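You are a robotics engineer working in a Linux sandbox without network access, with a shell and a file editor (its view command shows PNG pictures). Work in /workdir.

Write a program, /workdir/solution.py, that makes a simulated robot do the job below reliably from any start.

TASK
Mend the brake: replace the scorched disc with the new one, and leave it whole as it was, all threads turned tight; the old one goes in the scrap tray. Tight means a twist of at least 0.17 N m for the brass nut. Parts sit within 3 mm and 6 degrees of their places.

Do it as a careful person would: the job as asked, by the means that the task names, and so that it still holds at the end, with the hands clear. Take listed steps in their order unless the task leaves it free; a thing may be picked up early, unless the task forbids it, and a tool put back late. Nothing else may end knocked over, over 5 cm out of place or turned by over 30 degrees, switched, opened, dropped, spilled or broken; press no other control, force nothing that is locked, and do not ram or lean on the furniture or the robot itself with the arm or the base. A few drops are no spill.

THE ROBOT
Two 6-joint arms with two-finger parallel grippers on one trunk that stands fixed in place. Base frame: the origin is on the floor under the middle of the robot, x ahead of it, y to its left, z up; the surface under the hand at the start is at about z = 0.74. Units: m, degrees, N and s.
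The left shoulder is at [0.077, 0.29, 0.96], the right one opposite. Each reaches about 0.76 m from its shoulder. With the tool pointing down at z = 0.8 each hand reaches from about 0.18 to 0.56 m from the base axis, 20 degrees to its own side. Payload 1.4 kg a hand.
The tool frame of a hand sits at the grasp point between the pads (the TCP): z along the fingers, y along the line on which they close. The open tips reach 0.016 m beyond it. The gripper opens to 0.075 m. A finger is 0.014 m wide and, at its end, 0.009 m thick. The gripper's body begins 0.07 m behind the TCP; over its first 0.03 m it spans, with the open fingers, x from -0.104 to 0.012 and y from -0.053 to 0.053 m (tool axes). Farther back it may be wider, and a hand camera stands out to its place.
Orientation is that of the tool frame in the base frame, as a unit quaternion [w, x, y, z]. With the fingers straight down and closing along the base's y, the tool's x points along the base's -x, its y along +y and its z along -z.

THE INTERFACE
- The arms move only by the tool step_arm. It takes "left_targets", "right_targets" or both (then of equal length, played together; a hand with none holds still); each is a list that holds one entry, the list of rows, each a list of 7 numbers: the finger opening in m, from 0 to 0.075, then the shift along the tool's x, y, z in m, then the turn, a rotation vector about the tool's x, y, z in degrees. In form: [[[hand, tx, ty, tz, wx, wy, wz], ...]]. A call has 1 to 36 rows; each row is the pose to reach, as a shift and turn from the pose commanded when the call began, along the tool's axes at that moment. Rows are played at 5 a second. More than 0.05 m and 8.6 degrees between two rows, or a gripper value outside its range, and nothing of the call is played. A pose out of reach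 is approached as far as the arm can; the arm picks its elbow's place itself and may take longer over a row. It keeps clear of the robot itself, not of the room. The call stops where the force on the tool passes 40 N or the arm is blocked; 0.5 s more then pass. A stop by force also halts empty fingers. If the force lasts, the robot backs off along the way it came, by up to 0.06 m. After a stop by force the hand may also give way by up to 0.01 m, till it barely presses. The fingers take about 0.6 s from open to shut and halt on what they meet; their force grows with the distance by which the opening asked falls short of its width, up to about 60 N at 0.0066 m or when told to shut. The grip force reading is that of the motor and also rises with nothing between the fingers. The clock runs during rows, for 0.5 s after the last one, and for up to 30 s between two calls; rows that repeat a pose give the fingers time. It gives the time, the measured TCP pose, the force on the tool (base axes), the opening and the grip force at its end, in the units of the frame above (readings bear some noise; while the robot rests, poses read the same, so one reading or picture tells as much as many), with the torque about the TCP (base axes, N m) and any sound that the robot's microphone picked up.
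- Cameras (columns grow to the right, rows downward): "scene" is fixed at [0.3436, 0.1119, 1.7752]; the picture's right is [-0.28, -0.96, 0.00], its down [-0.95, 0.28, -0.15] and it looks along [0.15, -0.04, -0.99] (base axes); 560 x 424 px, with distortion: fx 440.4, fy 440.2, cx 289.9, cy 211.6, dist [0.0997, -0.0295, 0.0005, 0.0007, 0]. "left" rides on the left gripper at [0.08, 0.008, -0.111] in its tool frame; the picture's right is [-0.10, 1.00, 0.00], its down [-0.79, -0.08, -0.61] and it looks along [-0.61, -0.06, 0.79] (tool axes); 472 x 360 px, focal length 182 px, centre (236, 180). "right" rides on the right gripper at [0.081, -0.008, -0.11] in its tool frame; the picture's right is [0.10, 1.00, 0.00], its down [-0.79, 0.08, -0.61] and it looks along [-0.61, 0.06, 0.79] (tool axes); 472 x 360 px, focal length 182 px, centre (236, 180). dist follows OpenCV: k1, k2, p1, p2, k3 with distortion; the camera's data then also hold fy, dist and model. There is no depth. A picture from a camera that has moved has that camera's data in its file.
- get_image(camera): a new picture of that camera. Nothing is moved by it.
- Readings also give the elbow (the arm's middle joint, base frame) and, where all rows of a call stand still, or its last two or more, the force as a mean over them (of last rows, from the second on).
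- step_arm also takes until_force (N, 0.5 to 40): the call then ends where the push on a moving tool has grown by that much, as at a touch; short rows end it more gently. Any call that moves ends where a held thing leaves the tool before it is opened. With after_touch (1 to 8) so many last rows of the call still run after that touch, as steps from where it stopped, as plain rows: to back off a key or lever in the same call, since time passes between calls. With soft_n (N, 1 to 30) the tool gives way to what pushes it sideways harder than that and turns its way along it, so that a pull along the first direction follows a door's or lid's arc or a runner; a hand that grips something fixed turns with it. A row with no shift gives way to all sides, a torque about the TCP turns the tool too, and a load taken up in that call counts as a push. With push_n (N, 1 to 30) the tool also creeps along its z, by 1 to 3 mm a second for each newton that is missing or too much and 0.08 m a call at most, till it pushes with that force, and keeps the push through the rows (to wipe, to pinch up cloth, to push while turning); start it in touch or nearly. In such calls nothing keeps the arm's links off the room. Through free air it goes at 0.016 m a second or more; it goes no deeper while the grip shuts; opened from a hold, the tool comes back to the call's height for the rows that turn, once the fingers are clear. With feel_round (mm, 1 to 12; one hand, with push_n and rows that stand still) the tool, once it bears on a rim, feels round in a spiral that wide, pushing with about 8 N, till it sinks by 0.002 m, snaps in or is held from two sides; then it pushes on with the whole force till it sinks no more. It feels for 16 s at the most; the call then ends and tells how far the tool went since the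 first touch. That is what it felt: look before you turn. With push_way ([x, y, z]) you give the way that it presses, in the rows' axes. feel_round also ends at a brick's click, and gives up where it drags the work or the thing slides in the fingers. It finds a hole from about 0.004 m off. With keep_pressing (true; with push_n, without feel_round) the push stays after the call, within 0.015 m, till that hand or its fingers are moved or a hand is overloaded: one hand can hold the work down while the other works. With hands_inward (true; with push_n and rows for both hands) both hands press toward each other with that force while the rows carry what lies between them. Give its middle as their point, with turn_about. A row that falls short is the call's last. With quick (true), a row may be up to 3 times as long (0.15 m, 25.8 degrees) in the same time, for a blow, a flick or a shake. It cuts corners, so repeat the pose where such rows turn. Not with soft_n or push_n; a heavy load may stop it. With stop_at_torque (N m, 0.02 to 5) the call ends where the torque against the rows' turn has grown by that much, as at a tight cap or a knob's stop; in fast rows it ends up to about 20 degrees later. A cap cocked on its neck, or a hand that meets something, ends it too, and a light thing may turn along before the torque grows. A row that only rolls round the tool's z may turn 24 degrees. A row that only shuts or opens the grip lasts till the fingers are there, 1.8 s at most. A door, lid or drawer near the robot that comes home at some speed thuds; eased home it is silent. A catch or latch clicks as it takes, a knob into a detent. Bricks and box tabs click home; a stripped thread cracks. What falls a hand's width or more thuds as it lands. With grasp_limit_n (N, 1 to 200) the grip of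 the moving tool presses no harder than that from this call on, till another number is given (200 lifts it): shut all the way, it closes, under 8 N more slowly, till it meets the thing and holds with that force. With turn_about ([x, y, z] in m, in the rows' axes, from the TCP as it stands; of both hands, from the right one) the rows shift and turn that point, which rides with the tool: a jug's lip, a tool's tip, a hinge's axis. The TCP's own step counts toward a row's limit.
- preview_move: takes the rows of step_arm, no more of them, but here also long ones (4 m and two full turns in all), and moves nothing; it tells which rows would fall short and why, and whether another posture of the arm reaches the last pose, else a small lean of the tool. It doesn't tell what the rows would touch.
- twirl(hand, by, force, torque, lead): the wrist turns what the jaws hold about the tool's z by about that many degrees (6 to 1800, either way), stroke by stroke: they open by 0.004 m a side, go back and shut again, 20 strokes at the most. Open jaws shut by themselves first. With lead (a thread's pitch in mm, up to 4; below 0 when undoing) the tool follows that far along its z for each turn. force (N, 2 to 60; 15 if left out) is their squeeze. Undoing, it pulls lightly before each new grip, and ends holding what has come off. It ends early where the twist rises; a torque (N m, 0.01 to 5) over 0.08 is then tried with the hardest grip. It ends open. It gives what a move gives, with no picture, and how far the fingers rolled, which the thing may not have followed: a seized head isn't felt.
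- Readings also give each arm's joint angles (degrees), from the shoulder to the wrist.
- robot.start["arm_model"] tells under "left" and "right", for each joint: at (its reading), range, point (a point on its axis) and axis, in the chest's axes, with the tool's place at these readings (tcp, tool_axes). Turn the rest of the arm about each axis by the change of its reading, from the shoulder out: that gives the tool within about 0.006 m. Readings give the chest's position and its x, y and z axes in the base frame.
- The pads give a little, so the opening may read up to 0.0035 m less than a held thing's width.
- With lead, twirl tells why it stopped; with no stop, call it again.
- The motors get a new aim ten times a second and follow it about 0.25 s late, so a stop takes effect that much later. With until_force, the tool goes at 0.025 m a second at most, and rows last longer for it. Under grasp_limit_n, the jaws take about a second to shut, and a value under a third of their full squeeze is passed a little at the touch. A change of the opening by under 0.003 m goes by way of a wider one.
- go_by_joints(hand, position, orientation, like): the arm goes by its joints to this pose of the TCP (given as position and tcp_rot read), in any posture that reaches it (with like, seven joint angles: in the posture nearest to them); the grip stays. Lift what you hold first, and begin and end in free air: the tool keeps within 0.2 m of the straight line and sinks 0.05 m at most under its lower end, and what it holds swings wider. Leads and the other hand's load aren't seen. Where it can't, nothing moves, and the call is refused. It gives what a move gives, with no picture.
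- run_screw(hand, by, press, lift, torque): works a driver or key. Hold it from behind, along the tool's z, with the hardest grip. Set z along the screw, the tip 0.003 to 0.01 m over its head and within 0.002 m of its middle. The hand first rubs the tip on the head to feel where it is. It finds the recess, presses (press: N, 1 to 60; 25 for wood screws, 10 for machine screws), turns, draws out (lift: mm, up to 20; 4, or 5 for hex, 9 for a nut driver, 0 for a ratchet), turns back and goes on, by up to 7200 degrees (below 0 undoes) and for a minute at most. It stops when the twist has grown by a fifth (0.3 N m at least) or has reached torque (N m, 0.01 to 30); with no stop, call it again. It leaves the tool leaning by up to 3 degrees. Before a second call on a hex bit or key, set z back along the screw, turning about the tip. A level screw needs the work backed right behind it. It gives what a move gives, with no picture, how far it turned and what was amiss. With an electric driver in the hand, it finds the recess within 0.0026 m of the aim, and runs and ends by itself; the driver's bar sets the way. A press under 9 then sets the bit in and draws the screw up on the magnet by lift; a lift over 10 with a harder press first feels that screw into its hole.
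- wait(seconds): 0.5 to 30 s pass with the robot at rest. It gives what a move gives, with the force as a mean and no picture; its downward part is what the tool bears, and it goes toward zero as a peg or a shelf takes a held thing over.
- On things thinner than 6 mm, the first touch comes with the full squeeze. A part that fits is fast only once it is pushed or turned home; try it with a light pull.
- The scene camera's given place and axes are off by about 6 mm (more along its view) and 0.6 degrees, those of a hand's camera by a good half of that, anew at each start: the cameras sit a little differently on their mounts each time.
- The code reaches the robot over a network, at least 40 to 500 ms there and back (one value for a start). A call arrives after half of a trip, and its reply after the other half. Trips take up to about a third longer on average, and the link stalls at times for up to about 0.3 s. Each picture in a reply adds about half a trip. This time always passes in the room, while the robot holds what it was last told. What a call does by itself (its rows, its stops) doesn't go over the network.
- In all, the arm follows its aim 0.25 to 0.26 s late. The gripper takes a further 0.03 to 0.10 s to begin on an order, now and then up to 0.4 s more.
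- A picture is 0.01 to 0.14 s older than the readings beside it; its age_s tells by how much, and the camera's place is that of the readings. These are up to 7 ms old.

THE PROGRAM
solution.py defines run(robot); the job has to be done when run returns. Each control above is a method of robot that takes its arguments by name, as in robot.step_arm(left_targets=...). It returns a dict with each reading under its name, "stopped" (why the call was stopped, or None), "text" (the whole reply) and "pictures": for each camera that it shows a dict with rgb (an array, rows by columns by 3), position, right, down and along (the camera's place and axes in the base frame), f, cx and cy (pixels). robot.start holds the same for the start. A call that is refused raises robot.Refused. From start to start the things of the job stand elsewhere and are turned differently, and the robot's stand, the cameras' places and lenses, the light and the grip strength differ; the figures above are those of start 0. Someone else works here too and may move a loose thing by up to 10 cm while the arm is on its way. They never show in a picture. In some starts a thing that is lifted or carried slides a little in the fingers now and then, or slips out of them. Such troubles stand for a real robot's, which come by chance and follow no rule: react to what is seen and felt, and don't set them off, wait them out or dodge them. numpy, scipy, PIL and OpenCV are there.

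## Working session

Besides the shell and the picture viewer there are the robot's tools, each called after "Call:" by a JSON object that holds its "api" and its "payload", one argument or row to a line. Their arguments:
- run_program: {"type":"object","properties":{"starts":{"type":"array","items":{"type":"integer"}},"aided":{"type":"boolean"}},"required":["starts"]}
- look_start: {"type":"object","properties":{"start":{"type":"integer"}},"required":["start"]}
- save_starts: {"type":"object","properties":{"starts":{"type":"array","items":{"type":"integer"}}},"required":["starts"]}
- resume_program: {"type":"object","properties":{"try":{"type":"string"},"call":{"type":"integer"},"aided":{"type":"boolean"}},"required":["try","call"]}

Start 0 reads:
clock: 0.0
left_position: [0.3029, 0.1342, 0.9665]
left_tcp_rot: [0.0, 0.005, 1.0, -0.007]
left_wrist_force: [0.0, -0.3, -0.1]
left_moment: [-0.02, -0.03, 0.0]
left_opening: 0.0751
left_finger_force: 0.0
left_joint angles: [29.7, 12.7, 0.0, 93.5, 73.4, 89.3, 29.1]
left_elbow: [0.1291, 0.2608, 1.2178]
right_position: [0.3194, -0.0924, 0.9666]
right_tcp_rot: [0.002, -0.007, 1.0, 0.002]
right_wrist_force: [0.5, 0.2, 0.6]
right_moment: [-0.01, -0.04, -0.02]
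right_opening: 0.075
right_finger_force: 0.0
right_joint angles: [34.5, 21.0, 0.0, 82.6, 76.1, 89.9, 33.7]
right_elbow: [0.1508, -0.237, 1.2076]
chest position: [0.0001, -0.0002, 0.9599]
chest axes: [[1.0, -0.0004, 0.0], [0.0004, 1.0, 0.0], [0.0, 0.0, 1.0]]
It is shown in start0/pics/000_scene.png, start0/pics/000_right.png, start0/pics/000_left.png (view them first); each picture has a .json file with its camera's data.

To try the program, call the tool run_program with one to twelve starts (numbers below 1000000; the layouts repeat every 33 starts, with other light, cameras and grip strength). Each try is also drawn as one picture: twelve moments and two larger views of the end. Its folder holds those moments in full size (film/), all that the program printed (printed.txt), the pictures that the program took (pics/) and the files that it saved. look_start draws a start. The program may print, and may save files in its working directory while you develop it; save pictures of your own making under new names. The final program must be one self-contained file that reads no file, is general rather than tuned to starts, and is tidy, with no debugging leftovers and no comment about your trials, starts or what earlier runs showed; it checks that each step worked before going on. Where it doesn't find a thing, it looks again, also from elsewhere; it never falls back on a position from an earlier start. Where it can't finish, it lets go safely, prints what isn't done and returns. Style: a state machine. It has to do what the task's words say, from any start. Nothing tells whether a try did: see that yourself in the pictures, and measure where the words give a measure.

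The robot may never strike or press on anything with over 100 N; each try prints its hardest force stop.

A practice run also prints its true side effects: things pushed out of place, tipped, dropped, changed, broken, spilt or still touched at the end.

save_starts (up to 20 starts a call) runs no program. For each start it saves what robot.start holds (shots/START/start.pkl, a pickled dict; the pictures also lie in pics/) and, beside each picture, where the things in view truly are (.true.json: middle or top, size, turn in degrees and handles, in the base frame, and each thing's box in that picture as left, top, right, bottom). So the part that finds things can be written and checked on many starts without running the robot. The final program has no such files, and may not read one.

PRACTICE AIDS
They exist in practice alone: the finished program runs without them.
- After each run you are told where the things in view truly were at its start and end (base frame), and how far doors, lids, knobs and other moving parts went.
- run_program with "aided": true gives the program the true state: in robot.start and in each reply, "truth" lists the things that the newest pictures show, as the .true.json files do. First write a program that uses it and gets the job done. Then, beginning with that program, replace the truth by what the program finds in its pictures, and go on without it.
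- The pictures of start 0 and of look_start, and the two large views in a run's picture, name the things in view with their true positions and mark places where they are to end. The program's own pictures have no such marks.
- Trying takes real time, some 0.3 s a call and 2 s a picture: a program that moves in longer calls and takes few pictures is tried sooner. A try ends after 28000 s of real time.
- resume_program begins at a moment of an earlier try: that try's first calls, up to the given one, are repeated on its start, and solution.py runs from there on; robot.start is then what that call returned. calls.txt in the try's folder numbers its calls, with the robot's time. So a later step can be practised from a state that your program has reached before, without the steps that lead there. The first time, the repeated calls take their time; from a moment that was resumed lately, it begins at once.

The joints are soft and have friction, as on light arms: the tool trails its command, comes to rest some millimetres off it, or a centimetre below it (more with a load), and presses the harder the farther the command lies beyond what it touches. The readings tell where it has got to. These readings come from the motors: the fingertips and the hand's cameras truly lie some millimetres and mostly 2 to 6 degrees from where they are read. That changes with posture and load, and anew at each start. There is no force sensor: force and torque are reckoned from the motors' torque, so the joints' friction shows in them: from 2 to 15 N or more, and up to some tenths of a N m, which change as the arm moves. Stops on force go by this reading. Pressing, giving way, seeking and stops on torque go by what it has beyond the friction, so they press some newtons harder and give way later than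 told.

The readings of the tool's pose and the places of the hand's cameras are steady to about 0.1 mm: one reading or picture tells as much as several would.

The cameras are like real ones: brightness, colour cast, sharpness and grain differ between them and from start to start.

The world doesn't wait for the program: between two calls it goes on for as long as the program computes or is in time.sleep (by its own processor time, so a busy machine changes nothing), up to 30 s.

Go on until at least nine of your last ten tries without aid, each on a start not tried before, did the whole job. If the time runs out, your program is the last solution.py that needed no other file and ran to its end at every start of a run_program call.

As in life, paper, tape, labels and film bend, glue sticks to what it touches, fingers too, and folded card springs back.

```bash
cd /workdir; ls -laR . | head -50; nproc; python3 -c "import cv2, scipy, numpy; print(cv2.__version__, scipy.__version__, numpy.__version__)"
```

```text
.:
total 16
drwxr-xr-x  4 agent agent 4096 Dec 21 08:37 .
drwxr-xr-x 22 root  root  4096 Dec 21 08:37 ..
drwxr-xr-x  2 agent agent 4096 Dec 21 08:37 pics
drwxr-xr-x  3 agent agent 4096 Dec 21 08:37 start0

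./pics:
total 8
drwxr-xr-x 2 agent agent 4096 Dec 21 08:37 .
drwxr-xr-x 4 agent agent 4096 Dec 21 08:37 ..

./start0:
total 12
drwxr-xr-x 3 agent agent 4096 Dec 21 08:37 .
drwxr-xr-x 4 agent agent 4096 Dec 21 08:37 ..
drwxr-xr-x 2 agent agent 4096 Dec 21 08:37 pics

./start0/pics:
total 744
drwxr-xr-x 2 agent agent   4096 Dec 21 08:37 .
drwxr-xr-x 3 agent agent   4096 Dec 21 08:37 ..
-rw-r--r-- 1 agent agent    198 Jan  1  1970 000_left.json
-rw-r--r-- 1 agent agent 207908 Jan  1  1970 000_left.png
-rw-r--r-- 1 agent agent    199 Jan  1  1970 000_right.json
-rw-r--r-- 1 agent agent 219203 Jan  1  1970 000_right.png
-rw-r--r-- 1 agent agent    277 Jan  1  1970 000_scene.json
-rw-r--r-- 1 agent agent 307771 Jan  1  1970 000_scene.png
2
4.12.0 1.16.1 2.3.5
```

View /workdir/start0/pics/000_scene.png

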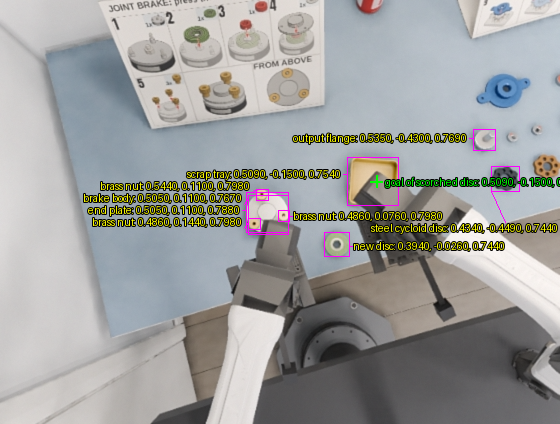

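View /workdir/start0/pics/000_right.png

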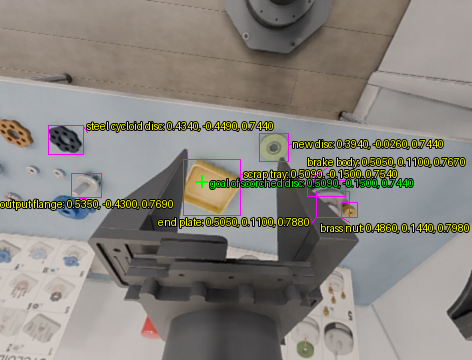

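View /workdir/start0/pics/000_left.png

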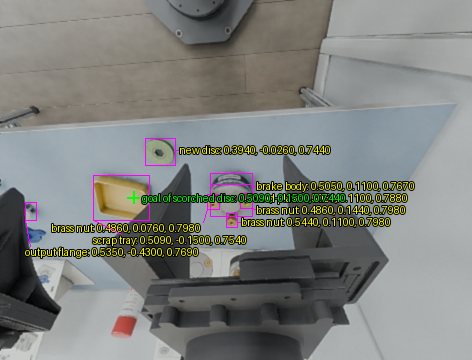

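Call:
{"api": "save_starts", "payload": {
  "starts": [0,1,2,3,4,5,6,7,8,9,10,11,12,13,14,15,16,17,18,19]
}}

```text
shots/0: start.pkl, pics/000_scene.true.json, pics/000_right.true.json, pics/000_left.true.json
shots/1: start.pkl, pics/000_scene.true.json, pics/000_right.true.json, pics/000_left.true.json
shots/2: start.pkl, pics/000_scene.true.json, pics/000_right.true.json, pics/000_left.true.json
shots/3: start.pkl, pics/000_scene.true.json, pics/000_right.true.json, pics/000_left.true.json
shots/4: start.pkl, pics/000_scene.true.json, pics/000_right.true.json, pics/000_left.true.json
shots/5: start.pkl, pics/000_scene.true.json, pics/000_right.true.json, pics/000_left.true.json
shots/6: start.pkl, pics/000_scene.true.json, pics/000_right.true.json, pics/000_left.true.json
shots/7: start.pkl, pics/000_scene.true.json, pics/000_right.true.json, pics/000_left.true.json
shots/8: start.pkl, pics/000_scene.true.json, pics/000_right.true.json, pics/000_left.true.json
shots/9: start.pkl, pics/000_scene.true.json, pics/000_right.true.json, pics/000_left.true.json
shots/10: start.pkl, pics/000_scene.true.json, pics/000_right.true.json, pics/000_left.true.json
shots/11: start.pkl, pics/000_scene.true.json, pics/000_right.true.json, pics/000_left.true.json
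shots/12: start.pkl, pics/000_scene.true.json, pics/000_right.true.json, pics/000_left.true.json
shots/13: start.pkl, pics/000_scene.true.json, pics/000_right.true.json, pics/000_left.true.json
shots/14: start.pkl, pics/000_scene.true.json, pics/000_right.true.json, pics/000_left.true.json
shots/15: start.pkl, pics/000_scene.true.json, pics/000_right.true.json, pics/000_left.true.json
shots/16: start.pkl, pics/000_scene.true.json, pics/000_right.true.json, pics/000_left.true.json
shots/17: start.pkl, pics/000_scene.true.json, pics/000_right.true.json, pics/000_left.true.json
shots/18: start.pkl, pics/000_scene.true.json, pics/000_right.true.json, pics/000_left.true.json
shots/19: start.pkl, pics/000_scene.true.json, pics/000_right.true.json, pics/000_left.true.json
```

```bash
cd /workdir; cat start0/pics/*.json; ls -R shots | head -30
```

```text
{"position": [0.2231, 0.1449, 1.0767], "right": [0.108, 0.9941, -0.0132], "down": [0.7865, -0.0774, 0.6127], "along": [0.608, -0.0766, -0.7902], "f": 182.5, "cx": 236.0, "cy": 180.0, "age_s": 0.051}{"position": [0.2384, -0.1014, 1.0772], "right": [-0.1113, 0.9937, 0.0039], "down": [0.7832, 0.0853, 0.6159], "along": [0.6118, 0.0716, -0.7878], "f": 182.5, "cx": 236.0, "cy": 180.0, "age_s": 0.024}{"position": [0.3436, 0.1119, 1.7752], "right": [-0.2789, -0.9603, 0.0], "down": [-0.9493, 0.2756, -0.1514], "along": [0.1454, -0.0422, -0.9885], "f": 440.4, "cx": 289.9, "cy": 211.6, "fy": 440.2, "dist": [0.0997, -0.0295, 0.0005, 0.0007, 0], "model": "radial", "age_s": 0.055}shots:
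0
1
10
11
12
13
14
15
16
17
18
19
2
3
4
5
6
7
8
9

shots/0:
pics
start.pkl

shots/0/pics:
000_left.json
000_left.png
000_left.true.json
```

```bash
cd /workdir; python3 -c "
import json
for c in ['scene','left','right']:
    print(c); d=json.load(open(f'shots/0/pics/000_{c}.true.json'))
    for t in (d if isinstance(d,list) else [d]): print(t)
import pickle
s=pickle.load(open('shots/0/start.pkl','rb'))
for k,v in s.items():
    if k!='pictures': print(k,v)
"
python3 -c "
from PIL import Image
im=Image.open('/workdir/shots/0/pics/000_scene.png'); im.resize((im.width*3,im.height*3),Image.LANCZOS).save('/tmp/a.png')"
```

```text
scene
{'time_s': 0.0, 'things': [{'name': 'new disc', 'centre': [0.394, -0.026, 0.744], 'size': [0.056, 0.056, 0.009], 'yaw': 19.0, 'tilt': 0, 'foot_top_z': [0.74, 0.749], 'box': [324, 232, 349, 256]}, {'name': 'end plate', 'centre': [0.505, 0.11, 0.788], 'size': [0.094, 0.094, 0.018], 'yaw': -90.0, 'tilt': 0, 'foot_top_z': [0.779, 0.797], 'box': [246, 192, 288, 232]}, {'name': 'brass nut', 'centre': [0.544, 0.11, 0.798], 'size': [0.024, 0.024, 0.026], 'yaw': -90.0, 'tilt': 0, 'foot_top_z': [0.785, 0.811], 'box': [256, 189, 268, 200]}, {'name': 'brass nut', 'centre': [0.486, 0.144, 0.798], 'size': [0.024, 0.024, 0.026], 'yaw': -90.0, 'tilt': 0, 'foot_top_z': [0.785, 0.811], 'box': [248, 218, 260, 229]}, {'name': 'brass nut', 'centre': [0.486, 0.076, 0.798], 'size': [0.024, 0.024, 0.026], 'yaw': -90.0, 'tilt': 0, 'foot_top_z': [0.785, 0.811], 'box': [278, 210, 289, 221]}, {'name': 'scrap tray', 'top': [0.509, -0.15, 0.744], 'size': [0.104, 0.104], 'yaw': 159.0}, {'name': 'scrap tray', 'centre': [0.509, -0.15, 0.754], 'size': [0.11, 0.11, 0.028], 'yaw': 159.0, 'tilt': 0, 'foot_top_z': [0.74, 0.768], 'box': [347, 157, 398, 205]}, {'name': 'brake body',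 'centre': [0.505, 0.11, 0.767], 'size': [0.096, 0.096, 0.053], 'yaw': -90.0, 'tilt': 0, 'foot_top_z': [0.74, 0.793], 'box': [248, 195, 288, 234]}, {'name': 'steel cycloid disc', 'centre': [0.434, -0.449, 0.744], 'size': [0.057, 0.058, 0.009], 'yaw': -55.0, 'tilt': 0, 'foot_top_z': [0.74, 0.749], 'box': [491, 166, 519, 191]}, {'name': 'output flange', 'centre': [0.535, -0.43, 0.769], 'size': [0.046, 0.046, 0.058], 'yaw': -80.0, 'tilt': 0, 'foot_top_z': [0.74, 0.798], 'box': [473, 129, 495, 150]}]}
left
{'time_s': 0.0, 'things': [{'name': 'new disc', 'centre': [0.394, -0.026, 0.744], 'size': [0.056, 0.056, 0.009], 'yaw': 19.0, 'tilt': 0, 'foot_top_z': [0.74, 0.749], 'box': [145, 138, 175, 165]}, {'name': 'end plate', 'centre': [0.505, 0.11, 0.788], 'size': [0.094, 0.094, 0.018], 'yaw': -90.0, 'tilt': 0, 'foot_top_z': [0.779, 0.797], 'box': [210, 184, 252, 216]}, {'name': 'brass nut', 'centre': [0.544, 0.11, 0.798], 'size': [0.024, 0.024, 0.026], 'yaw': -90.0, 'tilt': 0, 'foot_top_z': [0.785, 0.811], 'box': [226, 213, 237, 227]}, {'name': 'brass nut', 'centre': [0.486, 0.144, 0.798], 'size': [0.024, 0.024, 0.026], 'yaw': -90.0, 'tilt': 0, 'foot_top_z': [0.785, 0.811], 'box': [240, 193, 252, 208]}, {'name': 'brass nut', 'centre': [0.486, 0.076, 0.798], 'size': [0.024, 0.024, 0.026], 'yaw': -90.0, 'tilt': 0, 'foot_top_z': [0.785, 0.811], 'box': [207, 194, 219, 209]}, {'name': 'scrap tray', 'top': [0.509, -0.15, 0.744], 'size': [0.104, 0.104], 'yaw': 159.0}, {'name': 'scrap tray', 'centre': [0.509, -0.15, 0.754], 'size': [0.11, 0.11, 0.028], 'yaw': 159.0, 'tilt': 0, 'foot_top_z': [0.74, 0.768], 'box': [93, 175, 149, 220]}, {'name': 'brake body', 'centre': [0.505, 0.11, 0.767], 'size': [0.096, 0.096, 0.053], 'yaw': -90.0, 'tilt': 0, 'foot_top_z': [0.74, 0.793], 'box': [210, 173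, 252, 197]}, {'name': 'steel cycloid disc', 'centre': [0.434, -0.449, 0.744], 'size': [0.057, 0.058, 0.009], 'yaw': -55.0, 'tilt': 0, 'foot_top_z': [0.74, 0.749]}, {'name': 'output flange', 'centre': [0.535, -0.43, 0.769], 'size': [0.046, 0.046, 0.058], 'yaw': -80.0, 'tilt': 0, 'foot_top_z': [0.74, 0.798], 'box': [25, 202, 36, 220]}]}
right
{'time_s': 0.0, 'things': [{'name': 'new disc', 'centre': [0.394, -0.026, 0.744], 'size': [0.056, 0.056, 0.009], 'yaw': 19.0, 'tilt': 0, 'foot_top_z': [0.74, 0.749], 'box': [259, 133, 288, 161]}, {'name': 'end plate', 'centre': [0.505, 0.11, 0.788], 'size': [0.094, 0.094, 0.018], 'yaw': -90.0, 'tilt': 0, 'foot_top_z': [0.779, 0.797], 'box': [316, 191, 349, 217]}, {'name': 'brass nut', 'centre': [0.544, 0.11, 0.798], 'size': [0.024, 0.024, 0.026], 'yaw': -90.0, 'tilt': 0, 'foot_top_z': [0.785, 0.811]}, {'name': 'brass nut', 'centre': [0.486, 0.144, 0.798], 'size': [0.024, 0.024, 0.026], 'yaw': -90.0, 'tilt': 0, 'foot_top_z': [0.785, 0.811], 'box': [341, 202, 357, 217]}, {'name': 'brass nut', 'centre': [0.486, 0.076, 0.798], 'size': [0.024, 0.024, 0.026], 'yaw': -90.0, 'tilt': 0, 'foot_top_z': [0.785, 0.811]}, {'name': 'scrap tray', 'top': [0.509, -0.15, 0.744], 'size': [0.104, 0.104], 'yaw': 159.0}, {'name': 'scrap tray', 'centre': [0.509, -0.15, 0.754], 'size': [0.11, 0.11, 0.028], 'yaw': 159.0, 'tilt': 0, 'foot_top_z': [0.74, 0.768], 'box': [183, 159, 240, 215]}, {'name': 'brake body', 'centre': [0.505, 0.11, 0.767], 'size': [0.096, 0.096, 0.053], 'yaw': -90.0, 'tilt': 0, 'foot_top_z': [0.74, 0.793], 'box': [307, 180, 345, 196]}, {'name': 'steel cycloid disc', 'centre': [0.434, -0.449, 0.744], 'size': [0.057, 0.058, 0.009], 'yaw': -55.0, 'tilt': 0, 'foot_top_z': [0.74, 0.749], 'box': [48, 125, 83, 154]}, {'name': 'output flange', 'centre':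 [0.535, -0.43, 0.769], 'size': [0.046, 0.046, 0.058], 'yaw': -80.0, 'tilt': 0, 'foot_top_z': [0.74, 0.798], 'box': [71, 173, 101, 197]}]}
stopped None
text clock: 0.0
left_position: [0.3029, 0.1342, 0.9665]
left_tcp_rot: [0.0, 0.005, 1.0, -0.007]
left_wrist_force: [0.0, -0.3, -0.1]
left_moment: [-0.02, -0.03, 0.0]
left_opening: 0.0751
left_finger_force: 0.0
left_joint angles: [29.7, 12.7, 0.0, 93.5, 73.4, 89.3, 29.1]
left_elbow: [0.1291, 0.2608, 1.2178]
right_position: [0.3194, -0.0924, 0.9666]
right_tcp_rot: [0.002, -0.007, 1.0, 0.002]
right_wrist_force: [0.5, 0.2, 0.6]
right_moment: [-0.01, -0.04, -0.02]
right_opening: 0.075
right_finger_force: 0.0
right_joint angles: [34.5, 21.0, 0.0, 82.6, 76.1, 89.9, 33.7]
right_elbow: [0.1508, -0.237, 1.2076]
chest position: [0.0001, -0.0002, 0.9599]
chest axes: [[1.0, -0.0004, 0.0], [0.0004, 1.0, 0.0], [0.0, 0.0, 1.0]]
clock 0.0
left_position [0.3029, 0.1342, 0.9665]
left_tcp_rot [0.0, 0.005, 1.0, -0.007]
left_wrist_force [0.0, -0.3, -0.1]
left_moment [-0.02, -0.03, 0.0]
left_opening 0.0751
left_finger_force 0.0
left_joint angles [29.7, 12.7, 0.0, 93.5, 73.4, 89.3, 29.1]
left_elbow [0.1291, 0.2608, 1.2178]
right_position [0.3194, -0.0924, 0.9666]
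right_tcp_rot [0.002, -0.007, 1.0, 0.002]
right_wrist_force [0.5, 0.2, 0.6]
right_moment [-0.01, -0.04, -0.02]
right_opening 0.075
right_finger_force 0.0
right_joint angles [34.5, 21.0, 0.0, 82.6, 76.1, 89.9, 33.7]
right_elbow [0.1508, -0.237, 1.2076]
chest position [0.0001, -0.0002, 0.9599]
chest axes [[1.0, -0.0004, 0.0], [0.0004, 1.0, 0.0], [0.0, 0.0, 1.0]]
arm_model {'left': {'at': [29.71, 12.71, 0.0, 93.51, 73.43, 89.3, 29.09], 'range': [[-148.0, 173.0], [-88.0, 118.0], [0.0, 0.0], [2.0, 175.0], [-88.0, 88.0], [2.0, 178.0], [-118.0, 118.0]], 'point': [[0.06, 0.3, -0.0409], [0.0774, 0.2901, 0.0], [0.0774, 0.2901, 0.0], [0.1278, 0.2613, 0.2575], [0.3467, 0.1364, 0.2467], [0.3814, 0.1166, 0.1729], [0.3471, 0.1357, 0.1374]], 'axis': [[0.0, 0.0, -1.0], [0.4956, 0.8685, 0.0], [0.0, 0.0, 0.0], [0.4956, 0.8685, 0.0], [0.4956, 0.8685, 0.0], [0.8685, -0.4956, 0.006], [0.0009, 0.0136, 0.9999]], 'slides': [False, False, False, False, False, False, False], 'tcp': [0.303, 0.1344, 0.0064], 'tool_axes': [[-0.9999, 0.0108, 0.0007], [0.0108, 0.9999, -0.0136], [-0.0009, -0.0136, -0.9999]]}, 'right': {'at': [34.47, 21.01, 0.0, 82.63, 76.07, 89.94, 33.69], 'range': [[-148.0, 173.0], [-88.0, 118.0], [0.0, 0.0], [2.0, 175.0], [-88.0, 88.0], [2.0, 178.0], [-118.0, 118.0]], 'point': [[0.06, -0.3, -0.0409], [0.0765, -0.2887, 0.0], [0.0765, -0.2887, 0.0], [0.1545, -0.2351, 0.2465], [0.3624, -0.0923, 0.247], [0.3953, -0.0698, 0.1732], [0.3629, -0.092, 0.1377]], 'axis': [[0.0, 0.0, 1.0], [-0.566, 0.8244, 0.0], [0.0, 0.0, 0.0], [-0.566, 0.8244, 0.0], [-0.566, 0.8244, 0.0], [-0.8244, -0.566, -0.0051], [0.0036, 0.0038, -1.0]], 'slides': [False, False, False, False, False, False, False], 'tcp': [0.3194, -0.0921, 0.0065], 'tool_axes': [[-0.9999, -0.0137, -0.0036], [-0.0137, 0.9999, 0.0038], [0.0036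, 0.0038, -1.0]]}}
```

View /tmp/a.png

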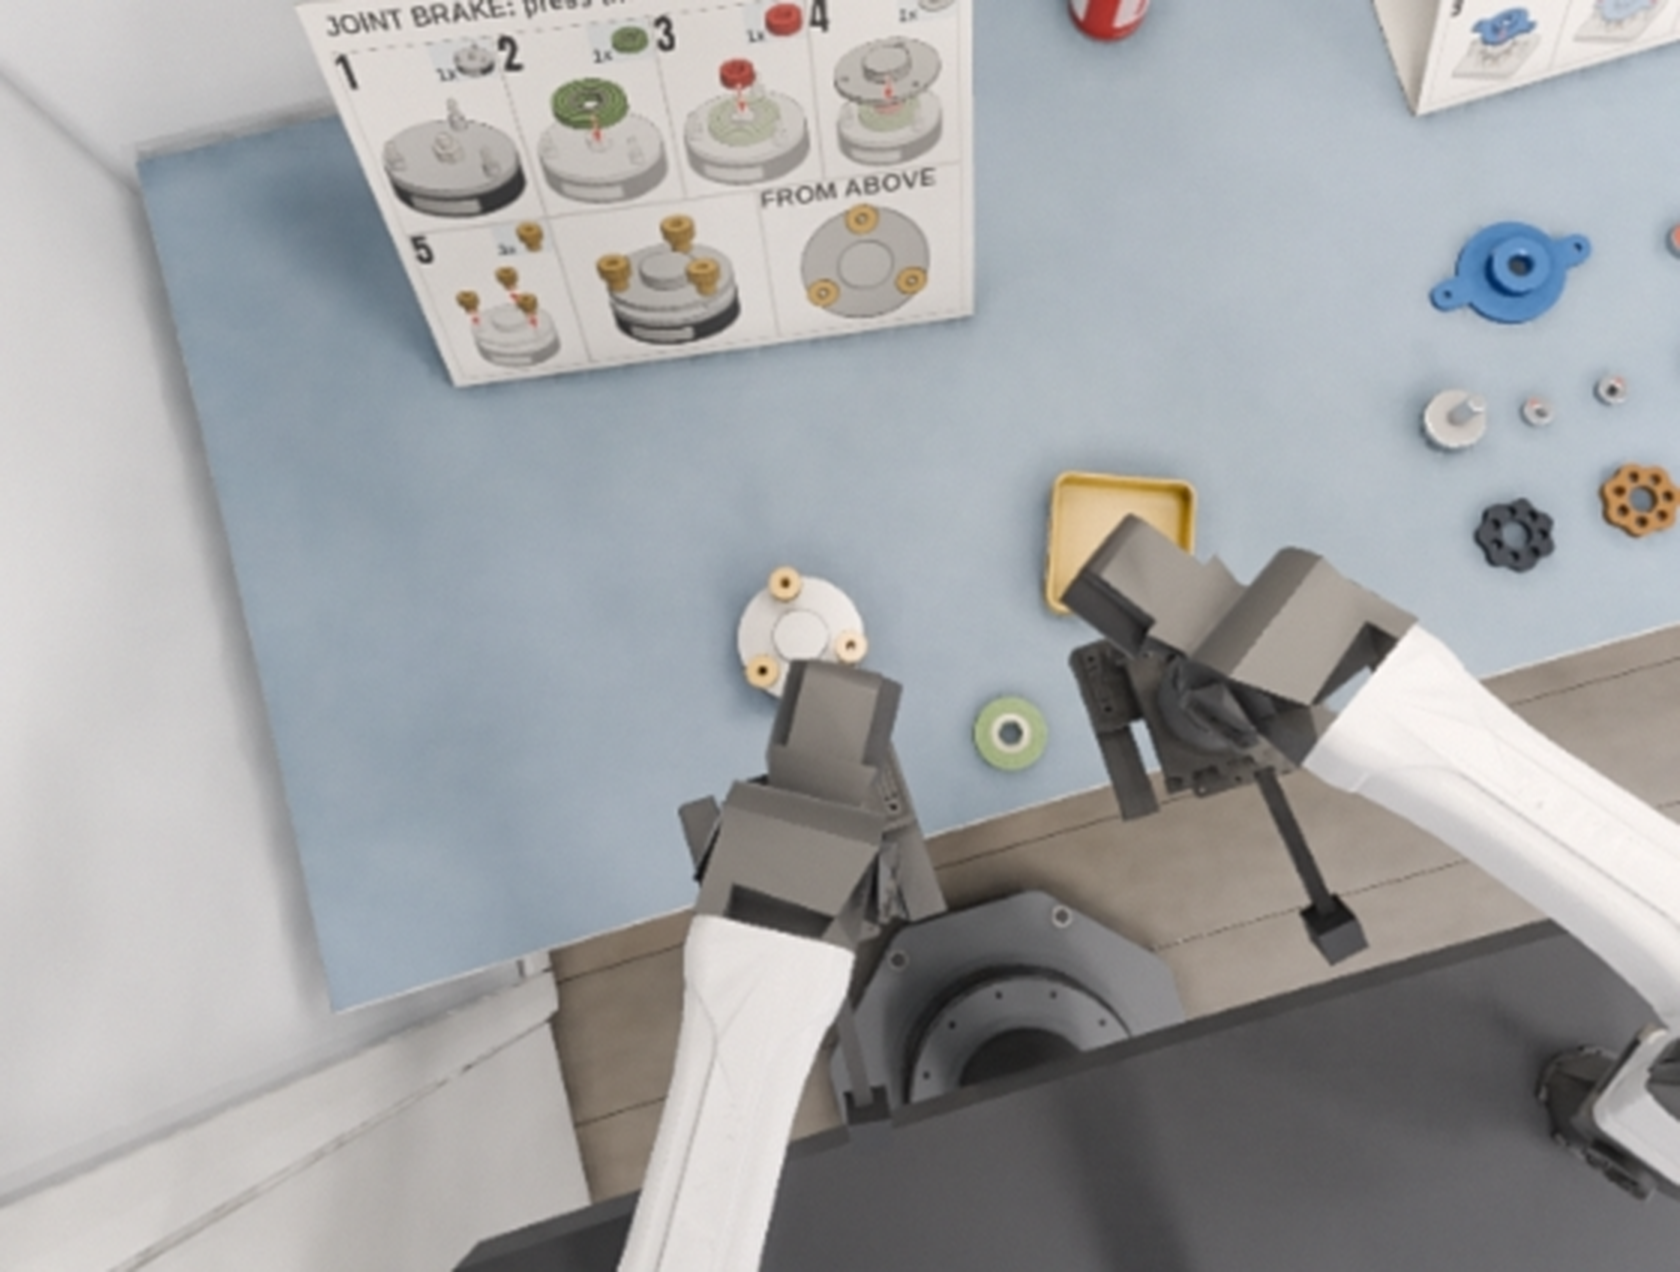

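Call:
{"api": "save_starts", "payload": {
  "starts": [20,21,22,23,24,25,26,27,28,29,30,31,32]
}}

```text
shots/20: start.pkl, pics/000_scene.true.json, pics/000_right.true.json, pics/000_left.true.json
shots/21: start.pkl, pics/000_scene.true.json, pics/000_right.true.json, pics/000_left.true.json
shots/22: start.pkl, pics/000_scene.true.json, pics/000_right.true.json, pics/000_left.true.json
shots/23: start.pkl, pics/000_scene.true.json, pics/000_right.true.json, pics/000_left.true.json
shots/24: start.pkl, pics/000_scene.true.json, pics/000_right.true.json, pics/000_left.true.json
shots/25: start.pkl, pics/000_scene.true.json, pics/000_right.true.json, pics/000_left.true.json
shots/26: start.pkl, pics/000_scene.true.json, pics/000_right.true.json, pics/000_left.true.json
shots/27: start.pkl, pics/000_scene.true.json, pics/000_right.true.json, pics/000_left.true.json
shots/28: start.pkl, pics/000_scene.true.json, pics/000_right.true.json, pics/000_left.true.json
shots/29: start.pkl, pics/000_scene.true.json, pics/000_right.true.json, pics/000_left.true.json
shots/30: start.pkl, pics/000_scene.true.json, pics/000_right.true.json, pics/000_left.true.json
shots/31: start.pkl, pics/000_scene.true.json, pics/000_right.true.json, pics/000_left.true.json
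shots/32: start.pkl, pics/000_scene.true.json, pics/000_right.true.json, pics/000_left.true.json
```

```bash
cd /workdir; python3 -c "
from PIL import Image
for k in range(3):
    M=Image.new('RGB',(560*4,424*3))
    for i in range(12):
        s=k*12+i
        if s>32: break
        M.paste(Image.open(f'shots/{s}/pics/000_scene.png'),(560*(i%4),424*(i//4)))
    M.save(f'/tmp/m{k}.png')
import json,pickle
for s in range(33):
    things={}
    for c in ['scene','left','right']:
        d=json.load(open(f'shots/{s}/pics/000_{c}.true.json'))
        for t in d['things']:
            if 'centre' in t: things[(t['name'],tuple(t['centre']))]=t
    st=pickle.load(open(f'shots/{s}/start.pkl','rb'))
    print(s, st['left_position'], st['right_position'], st['pictures']['scene']['position'])
    for (n,c),t in things.items(): print('    ',n,c,t['size'],t['yaw'])
" | head -150
```

```text
0 [0.3029, 0.1342, 0.9665] [0.3194, -0.0924, 0.9666] [0.3436 0.1119 1.7752]
     new disc (0.394, -0.026, 0.744) [0.056, 0.056, 0.009] 19.0
     end plate (0.505, 0.11, 0.788) [0.094, 0.094, 0.018] -90.0
     brass nut (0.544, 0.11, 0.798) [0.024, 0.024, 0.026] -90.0
     brass nut (0.486, 0.144, 0.798) [0.024, 0.024, 0.026] -90.0
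     brass nut (0.486, 0.076, 0.798) [0.024, 0.024, 0.026] -90.0
     scrap tray (0.509, -0.15, 0.754) [0.11, 0.11, 0.028] 159.0
     brake body (0.505, 0.11, 0.767) [0.096, 0.096, 0.053] -90.0
     steel cycloid disc (0.434, -0.449, 0.744) [0.057, 0.058, 0.009] -55.0
     output flange (0.535, -0.43, 0.769) [0.046, 0.046, 0.058] -80.0
1 [0.3116, 0.113, 0.996] [0.3091, -0.1339, 0.9681] [0.3647 0.2713 1.734 ]
     new disc (0.472, -0.062, 0.744) [0.056, 0.056, 0.009] 179.0
     end plate (0.505, 0.06, 0.788) [0.094, 0.094, 0.018] -90.0
     brass nut (0.544, 0.06, 0.798) [0.024, 0.024, 0.026] -90.0
     brass nut (0.486, 0.094, 0.798) [0.024, 0.024, 0.026] -90.0
     brass nut (0.486, 0.026, 0.798) [0.024, 0.024, 0.026] -90.0
     scrap tray (0.478, -0.222, 0.754) [0.11, 0.11, 0.028] -82.0
     brake body (0.505, 0.06, 0.767) [0.096, 0.096, 0.053] -90.0
     steel cycloid disc (0.434, -0.499, 0.744) [0.057, 0.058, 0.009] -55.0
2 [0.2909, 0.1632, 1.0019] [0.2578, -0.0828, 1.0188] [ 0.3377 -0.1457  1.7069]
     new disc (0.551, -0.043, 0.744) [0.056, 0.056, 0.009] -157.0
     end plate (0.505, 0.06, 0.788) [0.094, 0.094, 0.018] -90.0
     brass nut (0.544, 0.06, 0.798) [0.024, 0.024, 0.026] -90.0
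     brass nut (0.486, 0.094, 0.798) [0.024, 0.024, 0.026] -90.0
     brass nut (0.486, 0.026, 0.798) [0.024, 0.024, 0.026] -90.0
     brake body (0.505, 0.06, 0.767) [0.096, 0.096, 0.053] -90.0
     scrap tray (0.483, -0.165, 0.754) [0.11, 0.11, 0.028] -166.0Traceback (most recent call last):
  File "<string>", line 19, in <module>
    for (n,c),t in things.items(): print('    ',n,c,t['size'],t['yaw'])
                                                    ~^^^^^^^^
KeyError: 'size'
```

View /tmp/m0.png

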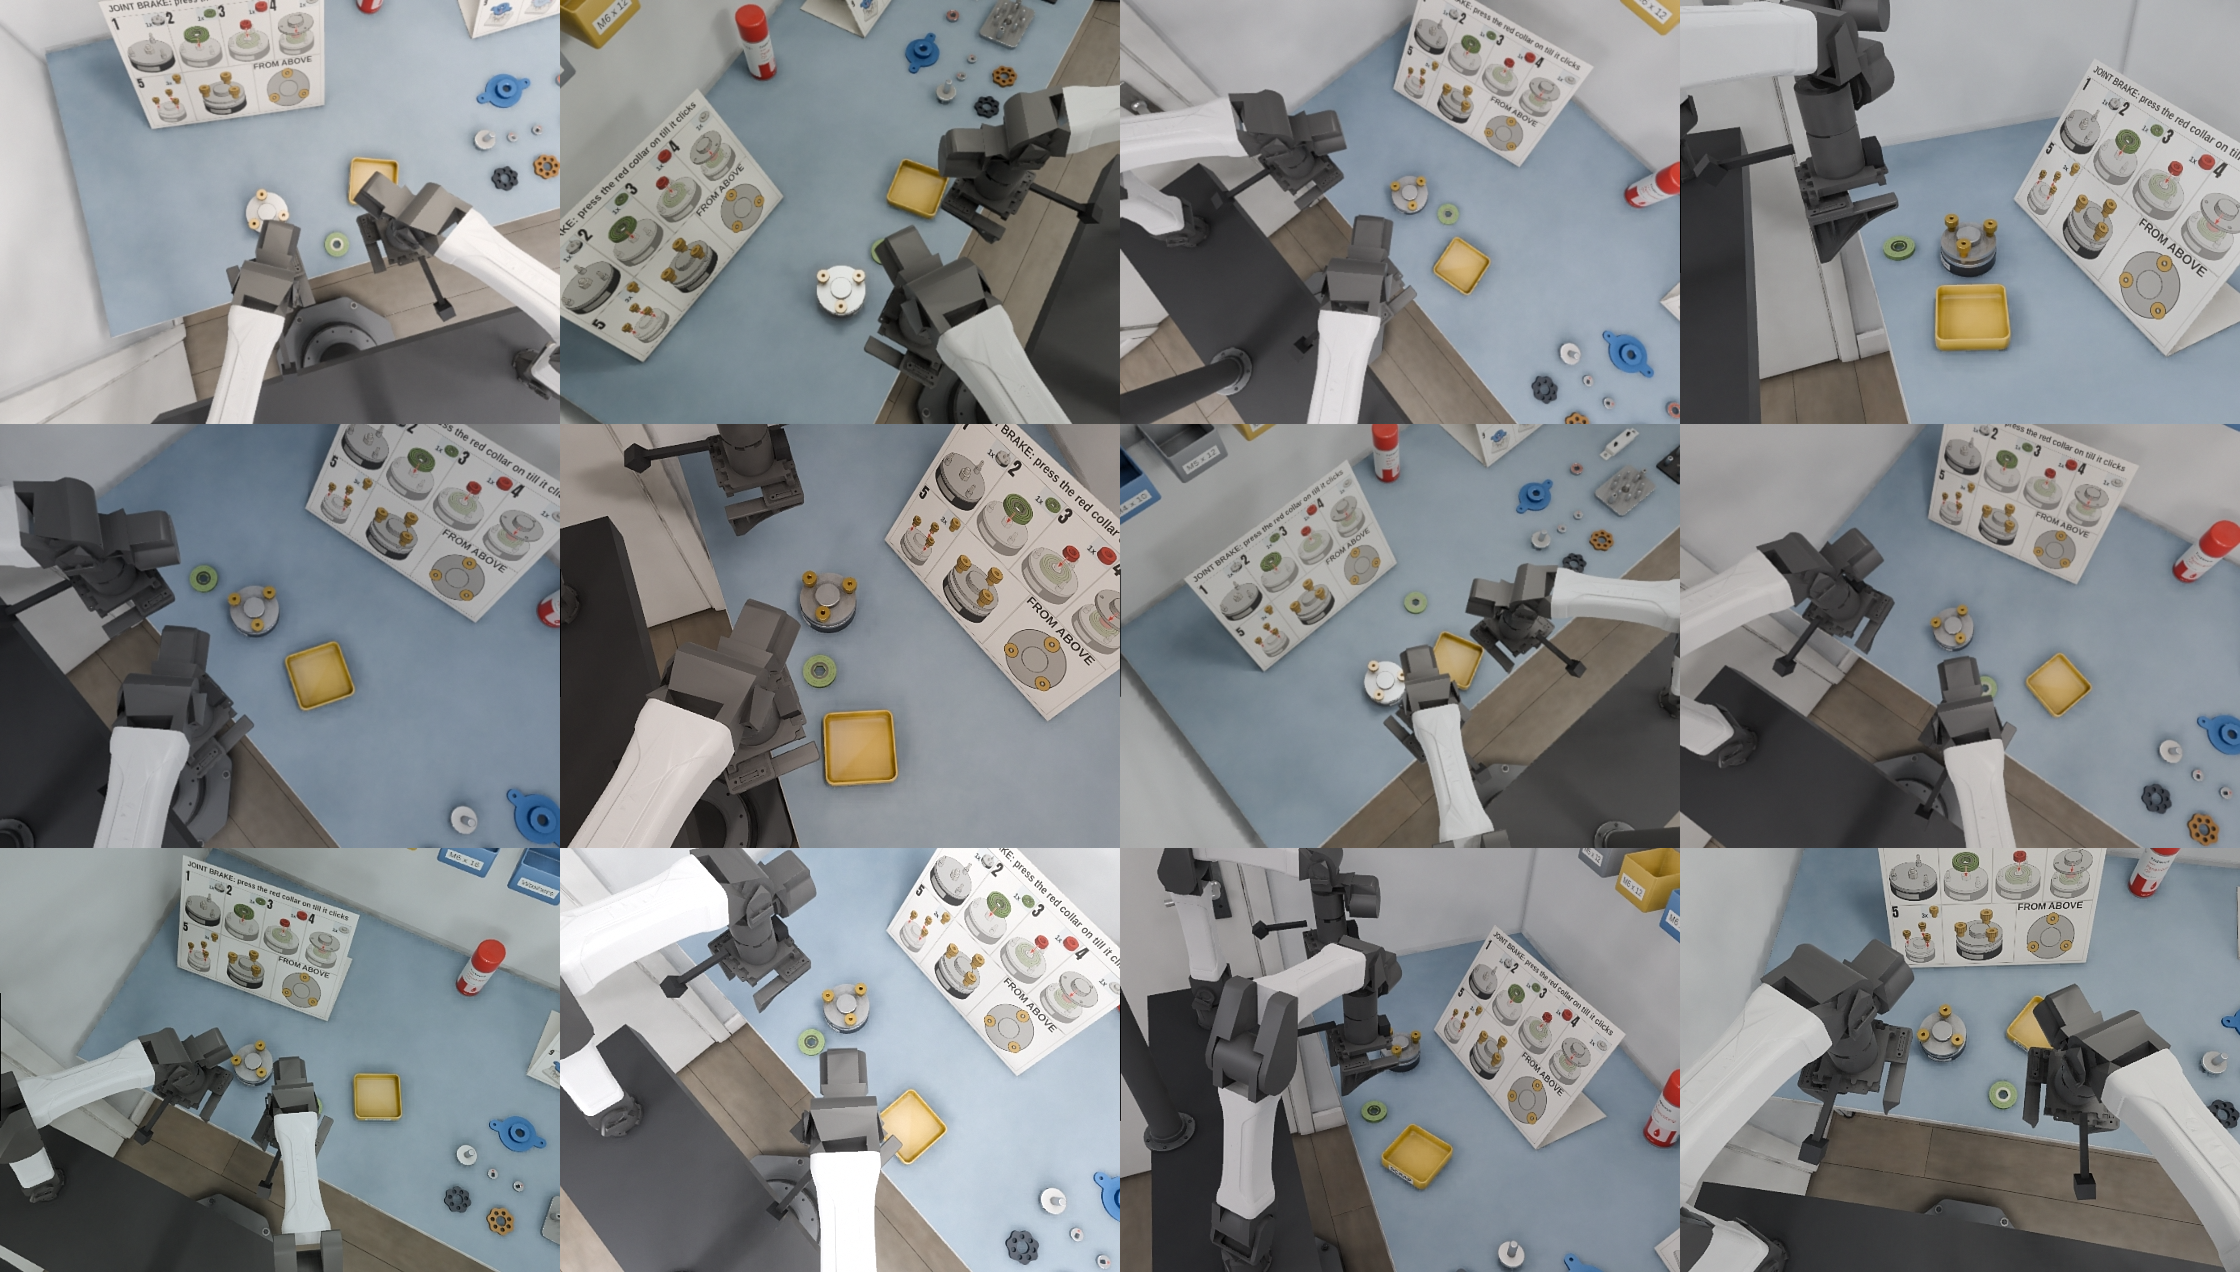

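```bash
cd /workdir; python3 -c "
import json,pickle,numpy as np
for s in range(33):
    things={}
    for c in ['scene','left','right']:
        d=json.load(open(f'shots/{s}/pics/000_{c}.true.json'))
        for t in d['things']:
            if 'centre' in t: things[(t['name'],tuple(t['centre']))]=t
    st=pickle.load(open(f'shots/{s}/start.pkl','rb'))
    sc=st['pictures']['scene']
    print(s, 'cam',np.round(sc['position'],2), sc['f'], sc['rgb'].shape, st['pictures']['left']['f'],st['pictures']['right']['f'], ' | '.join(f\"{n} {c} {t.get('yaw')}\" for (n,c),t in things.items() if n in ('new disc','scrap tray','brake body')), sorted(set(n for n,c in things)-{'new disc','scrap tray','brake body','brass nut','end plate'}))
from PIL import Image
im=Image.open('shots/3/pics/000_scene.png').crop((180,40,560,400)); im.resize((im.width*4,im.height*4),Image.LANCZOS).save('/tmp/a.png')
"
```

```text
0 cam [0.34 0.11 1.78] 440.4 (424, 560, 3) 182.5 182.5 new disc (0.394, -0.026, 0.744) 19.0 | scrap tray (0.509, -0.15, 0.754) 159.0 | brake body (0.505, 0.11, 0.767) -90.0 ['output flange', 'steel cycloid disc']
1 cam [0.36 0.27 1.73] 493.0 (424, 560, 3) 182.5 182.5 new disc (0.472, -0.062, 0.744) 179.0 | scrap tray (0.478, -0.222, 0.754) -82.0 | brake body (0.505, 0.06, 0.767) -90.0 ['steel cycloid disc']
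2 cam [ 0.34 -0.15  1.71] 372.9 (424, 560, 3) 182.5 182.5 new disc (0.551, -0.043, 0.744) -157.0 | brake body (0.505, 0.06, 0.767) -90.0 | scrap tray (0.483, -0.165, 0.754) -166.0 ['door lever']
3 cam [ 0.28 -0.61  1.41] 561.2 (424, 560, 3) 182.5 182.5 new disc (0.395, 0.121, 0.744) 97.0 | scrap tray (0.465, -0.078, 0.754) -107.0 | brake body (0.505, 0.06, 0.767) -90.0 []
4 cam [ 0.37 -0.17  1.71] 497.7 (424, 560, 3) 182.5 182.5 new disc (0.475, 0.187, 0.744) 155.0 | scrap tray (0.516, -0.119, 0.754) -113.0 | brake body (0.505, 0.06, 0.767) -90.0 []
5 cam [ 0.35 -0.18  1.65] 561.2 (424, 560, 3) 182.5 182.5 new disc (0.402, 0.104, 0.744) -139.0 | brake body (0.455, 0.21, 0.767) -90.0 | scrap tray (0.42, -0.038, 0.754) -107.0 ['output flange', 'steel cycloid disc']
6 cam [0.2  0.3  2.01] 561.2 (424, 560, 3) 182.5 182.5 new disc (0.618, -0.083, 0.744) 139.0 | scrap tray (0.444, -0.05, 0.754) 25.0 | brake body (0.505, 0.11, 0.767) -90.0 ['output flange', 'steel cycloid disc']
7 cam [ 0.26 -0.1   1.72] 428.4 (424, 560, 3) 182.5 182.5 new disc (0.431, -0.027, 0.744) 50.0 | brake body (0.505, 0.11, 0.767) -90.0 | scrap tray (0.528, -0.162, 0.754) 162.0 []
8 cam [ 0.16 -0.21  2.06] 561.2 (424, 560, 3) 182.5 182.5 new disc (0.477, -0.109, 0.744) 61.0 | brake body (0.505, 0.06, 0.767) -90.0 | scrap tray (0.57, -0.242, 0.754) -64.0 []
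9 cam [ 0.29 -0.04  1.68] 462.7 (424, 560, 3) 182.5 182.5 new disc (0.405, 0.21, 0.744) 159.0 | brake body (0.505, 0.21, 0.767) -90.0 | scrap tray (0.432, -0.054, 0.754) -92.0 ['steel cycloid disc']
10 cam [ 0.15 -0.76  1.72] 561.2 (424, 560, 3) 182.5 182.5 new disc (0.348, 0.017, 0.744) -86.0 | scrap tray (0.397, -0.13, 0.754) -55.0 | brake body (0.455, 0.16, 0.767) -90.0 ['output flange', 'steel cycloid disc']
11 cam [0.16 0.   1.65] 465.0 (424, 560, 3) 182.5 182.5 new disc (0.407, -0.028, 0.744) 148.0 | scrap tray (0.556, -0.088, 0.754) -119.0 | brake body (0.505, 0.11, 0.767) -90.0 ['output flange', 'steel cycloid disc']
12 cam [0.24 0.08 1.7 ] 475.9 (424, 560, 3) 182.5 182.5 new disc (0.465, 0.043, 0.744) -37.0 | brake body (0.405, 0.16, 0.767) -90.0 | scrap tray (0.512, -0.101, 0.754) -88.0 ['brake leaflet', 'output flange', 'steel cycloid disc']
13 cam [0.27 0.03 1.67] 500.3 (424, 560, 3) 182.5 182.5 new disc (0.446, 0.167, 0.744) -5.0 | brake body (0.555, 0.16, 0.767) -90.0 | scrap tray (0.498, -0.026, 0.754) 106.0 []
14 cam [0.19 0.15 1.7 ] 504.4 (424, 560, 3) 182.5 182.5 new disc (0.423, 0.061, 0.744) -16.0 | scrap tray (0.401, -0.108, 0.754) -148.0 | brake body (0.405, 0.16, 0.767) -90.0 ['output flange', 'steel cycloid disc']
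15 cam [0.05 0.09 2.06] 561.2 (424, 560, 3) 182.5 182.5 new disc (0.283, 0.126, 0.744) -157.0 | scrap tray (0.371, -0.053, 0.754) -69.0 | brake body (0.405, 0.16, 0.767) -90.0 ['door lever', 'output flange', 'steel cycloid disc']
16 cam [ 0.26 -0.08  1.69] 487.0 (424, 560, 3) 182.5 182.5 new disc (0.64, 0.056, 0.744) -151.0 | brake body (0.555, 0.16, 0.767) -90.0 | scrap tray (0.541, -0.152, 0.754) -72.0 []
17 cam [0.01 0.08 1.98] 561.2 (424, 560, 3) 182.5 182.5 new disc (0.575, -0.056, 0.744) -121.0 | brake body (0.505, 0.11, 0.767) -90.0 | scrap tray (0.637, -0.186, 0.754) -79.0 ['door lever', 'output flange', 'steel cycloid disc']
18 cam [0.38 0.2  1.7 ] 553.8 (424, 560, 3) 182.5 182.5 new disc (0.586, 0.032, 0.744) -54.0 | scrap tray (0.501, -0.12, 0.754) -87.0 | brake body (0.555, 0.16, 0.767) -90.0 []
19 cam [ 0.23 -0.08  1.76] 534.5 (424, 560, 3) 182.5 182.5 new disc (0.412, -0.106, 0.744) -99.0 | scrap tray (0.538, -0.068, 0.754) 28.0 | brake body (0.505, 0.16, 0.767) -90.0 ['door', 'door lever']
20 cam [ 0.04 -0.02  1.5 ] 229.3 (424, 560, 3) 182.5 182.5 new disc (0.456, -0.04, 0.744) 156.0 | brake body (0.505, 0.11, 0.767) -90.0 | scrap tray (0.495, -0.186, 0.754) -118.0 []
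21 cam [ 0.23 -0.07  1.71] 501.1 (424, 560, 3) 182.5 182.5 new disc (0.522, 0.043, 0.744) -167.0 | brake body (0.455, 0.21, 0.767) -90.0 | scrap tray (0.479, -0.109, 0.754) -84.0 ['output flange', 'steel cycloid disc']
22 cam [-0.27 -0.41  1.15] 561.2 (424, 560, 3) 182.5 182.5 new disc (0.308, 0.044, 0.744) -37.0 | brake body (0.405, 0.16, 0.767) -90.0 | scrap tray (0.463, -0.08, 0.754) -86.0 ['brake leaflet', 'output flange', 'steel cycloid disc']
23 cam [ 0.   -0.65  1.11] 561.2 (424, 560, 3) 182.5 182.5 new disc (0.475, -0.017, 0.744) -156.0 | brake body (0.555, 0.11, 0.767) -90.0 | scrap tray (0.582, -0.203, 0.754) -82.0 ['steel cycloid disc']
24 cam [0.36 0.08 1.72] 411.4 (424, 560, 3) 182.5 182.5 new disc (0.693, 0.056, 0.744) -101.0 | brake body (0.505, 0.11, 0.767) -90.0 | scrap tray (0.62, -0.067, 0.754) -103.0 []
25 cam [ 0.25 -0.04  1.72] 412.7 (424, 560, 3) 182.5 182.5 new disc (0.538, 0.087, 0.744) -167.0 | scrap tray (0.464, -0.05, 0.754) -88.0 | brake body (0.505, 0.21, 0.767) -90.0 ['door lever', 'steel cycloid disc']
26 cam [0.29 0.07 1.7 ] 422.9 (424, 560, 3) 182.5 182.5 new disc (0.626, 0.125, 0.744) -179.0 | brake body (0.455, 0.16, 0.767) -90.0 | scrap tray (0.501, 0.005, 0.754) 103.0 []
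27 cam [ 0.05 -0.16  2.12] 561.2 (424, 560, 3) 182.5 182.5 new disc (0.308, 0.048, 0.744) -168.0 | brake body (0.455, 0.16, 0.767) -90.0 | scrap tray (0.402, -0.163, 0.754) -107.0 ['output flange', 'steel cycloid disc']
28 cam [0.24 0.05 1.7 ] 480.0 (424, 560, 3) 182.5 182.5 new disc (0.456, -0.076, 0.744) -3.0 | brake body (0.505, 0.11, 0.767) -90.0 | scrap tray (0.597, -0.169, 0.754) -65.0 ['output flange', 'steel cycloid disc']
29 cam [0.24 0.06 1.72] 561.2 (424, 560, 3) 182.5 182.5 new disc (0.561, 0.056, 0.744) 152.0 | brake body (0.555, 0.21, 0.767) -90.0 | scrap tray (0.601, -0.064, 0.754) -101.0 ['steel cycloid disc']
30 cam [ 0.07 -0.68  1.07] 561.2 (424, 560, 3) 182.5 182.5 new disc (0.504, -0.034, 0.744) -101.0 | brake body (0.505, 0.11, 0.767) -90.0 | scrap tray (0.616, -0.178, 0.754) -107.0 ['scorched disc']
31 cam [ 0.29 -0.21  1.74] 461.3 (424, 560, 3) 182.5 182.5 new disc (0.434, -0.212, 0.744) -104.0 | brake body (0.505, 0.11, 0.767) -90.0 | scrap tray (0.542, -0.054, 0.754) -68.0 []
32 cam [ 0.32 -0.19  1.7 ] 480.9 (424, 560, 3) 182.5 182.5 new disc (0.577, -0.066, 0.744) -140.0 | scrap tray (0.446, -0.184, 0.754) -61.0 | brake body (0.505, 0.11, 0.767) -90.0 ['output flange', 'steel cycloid disc']
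```

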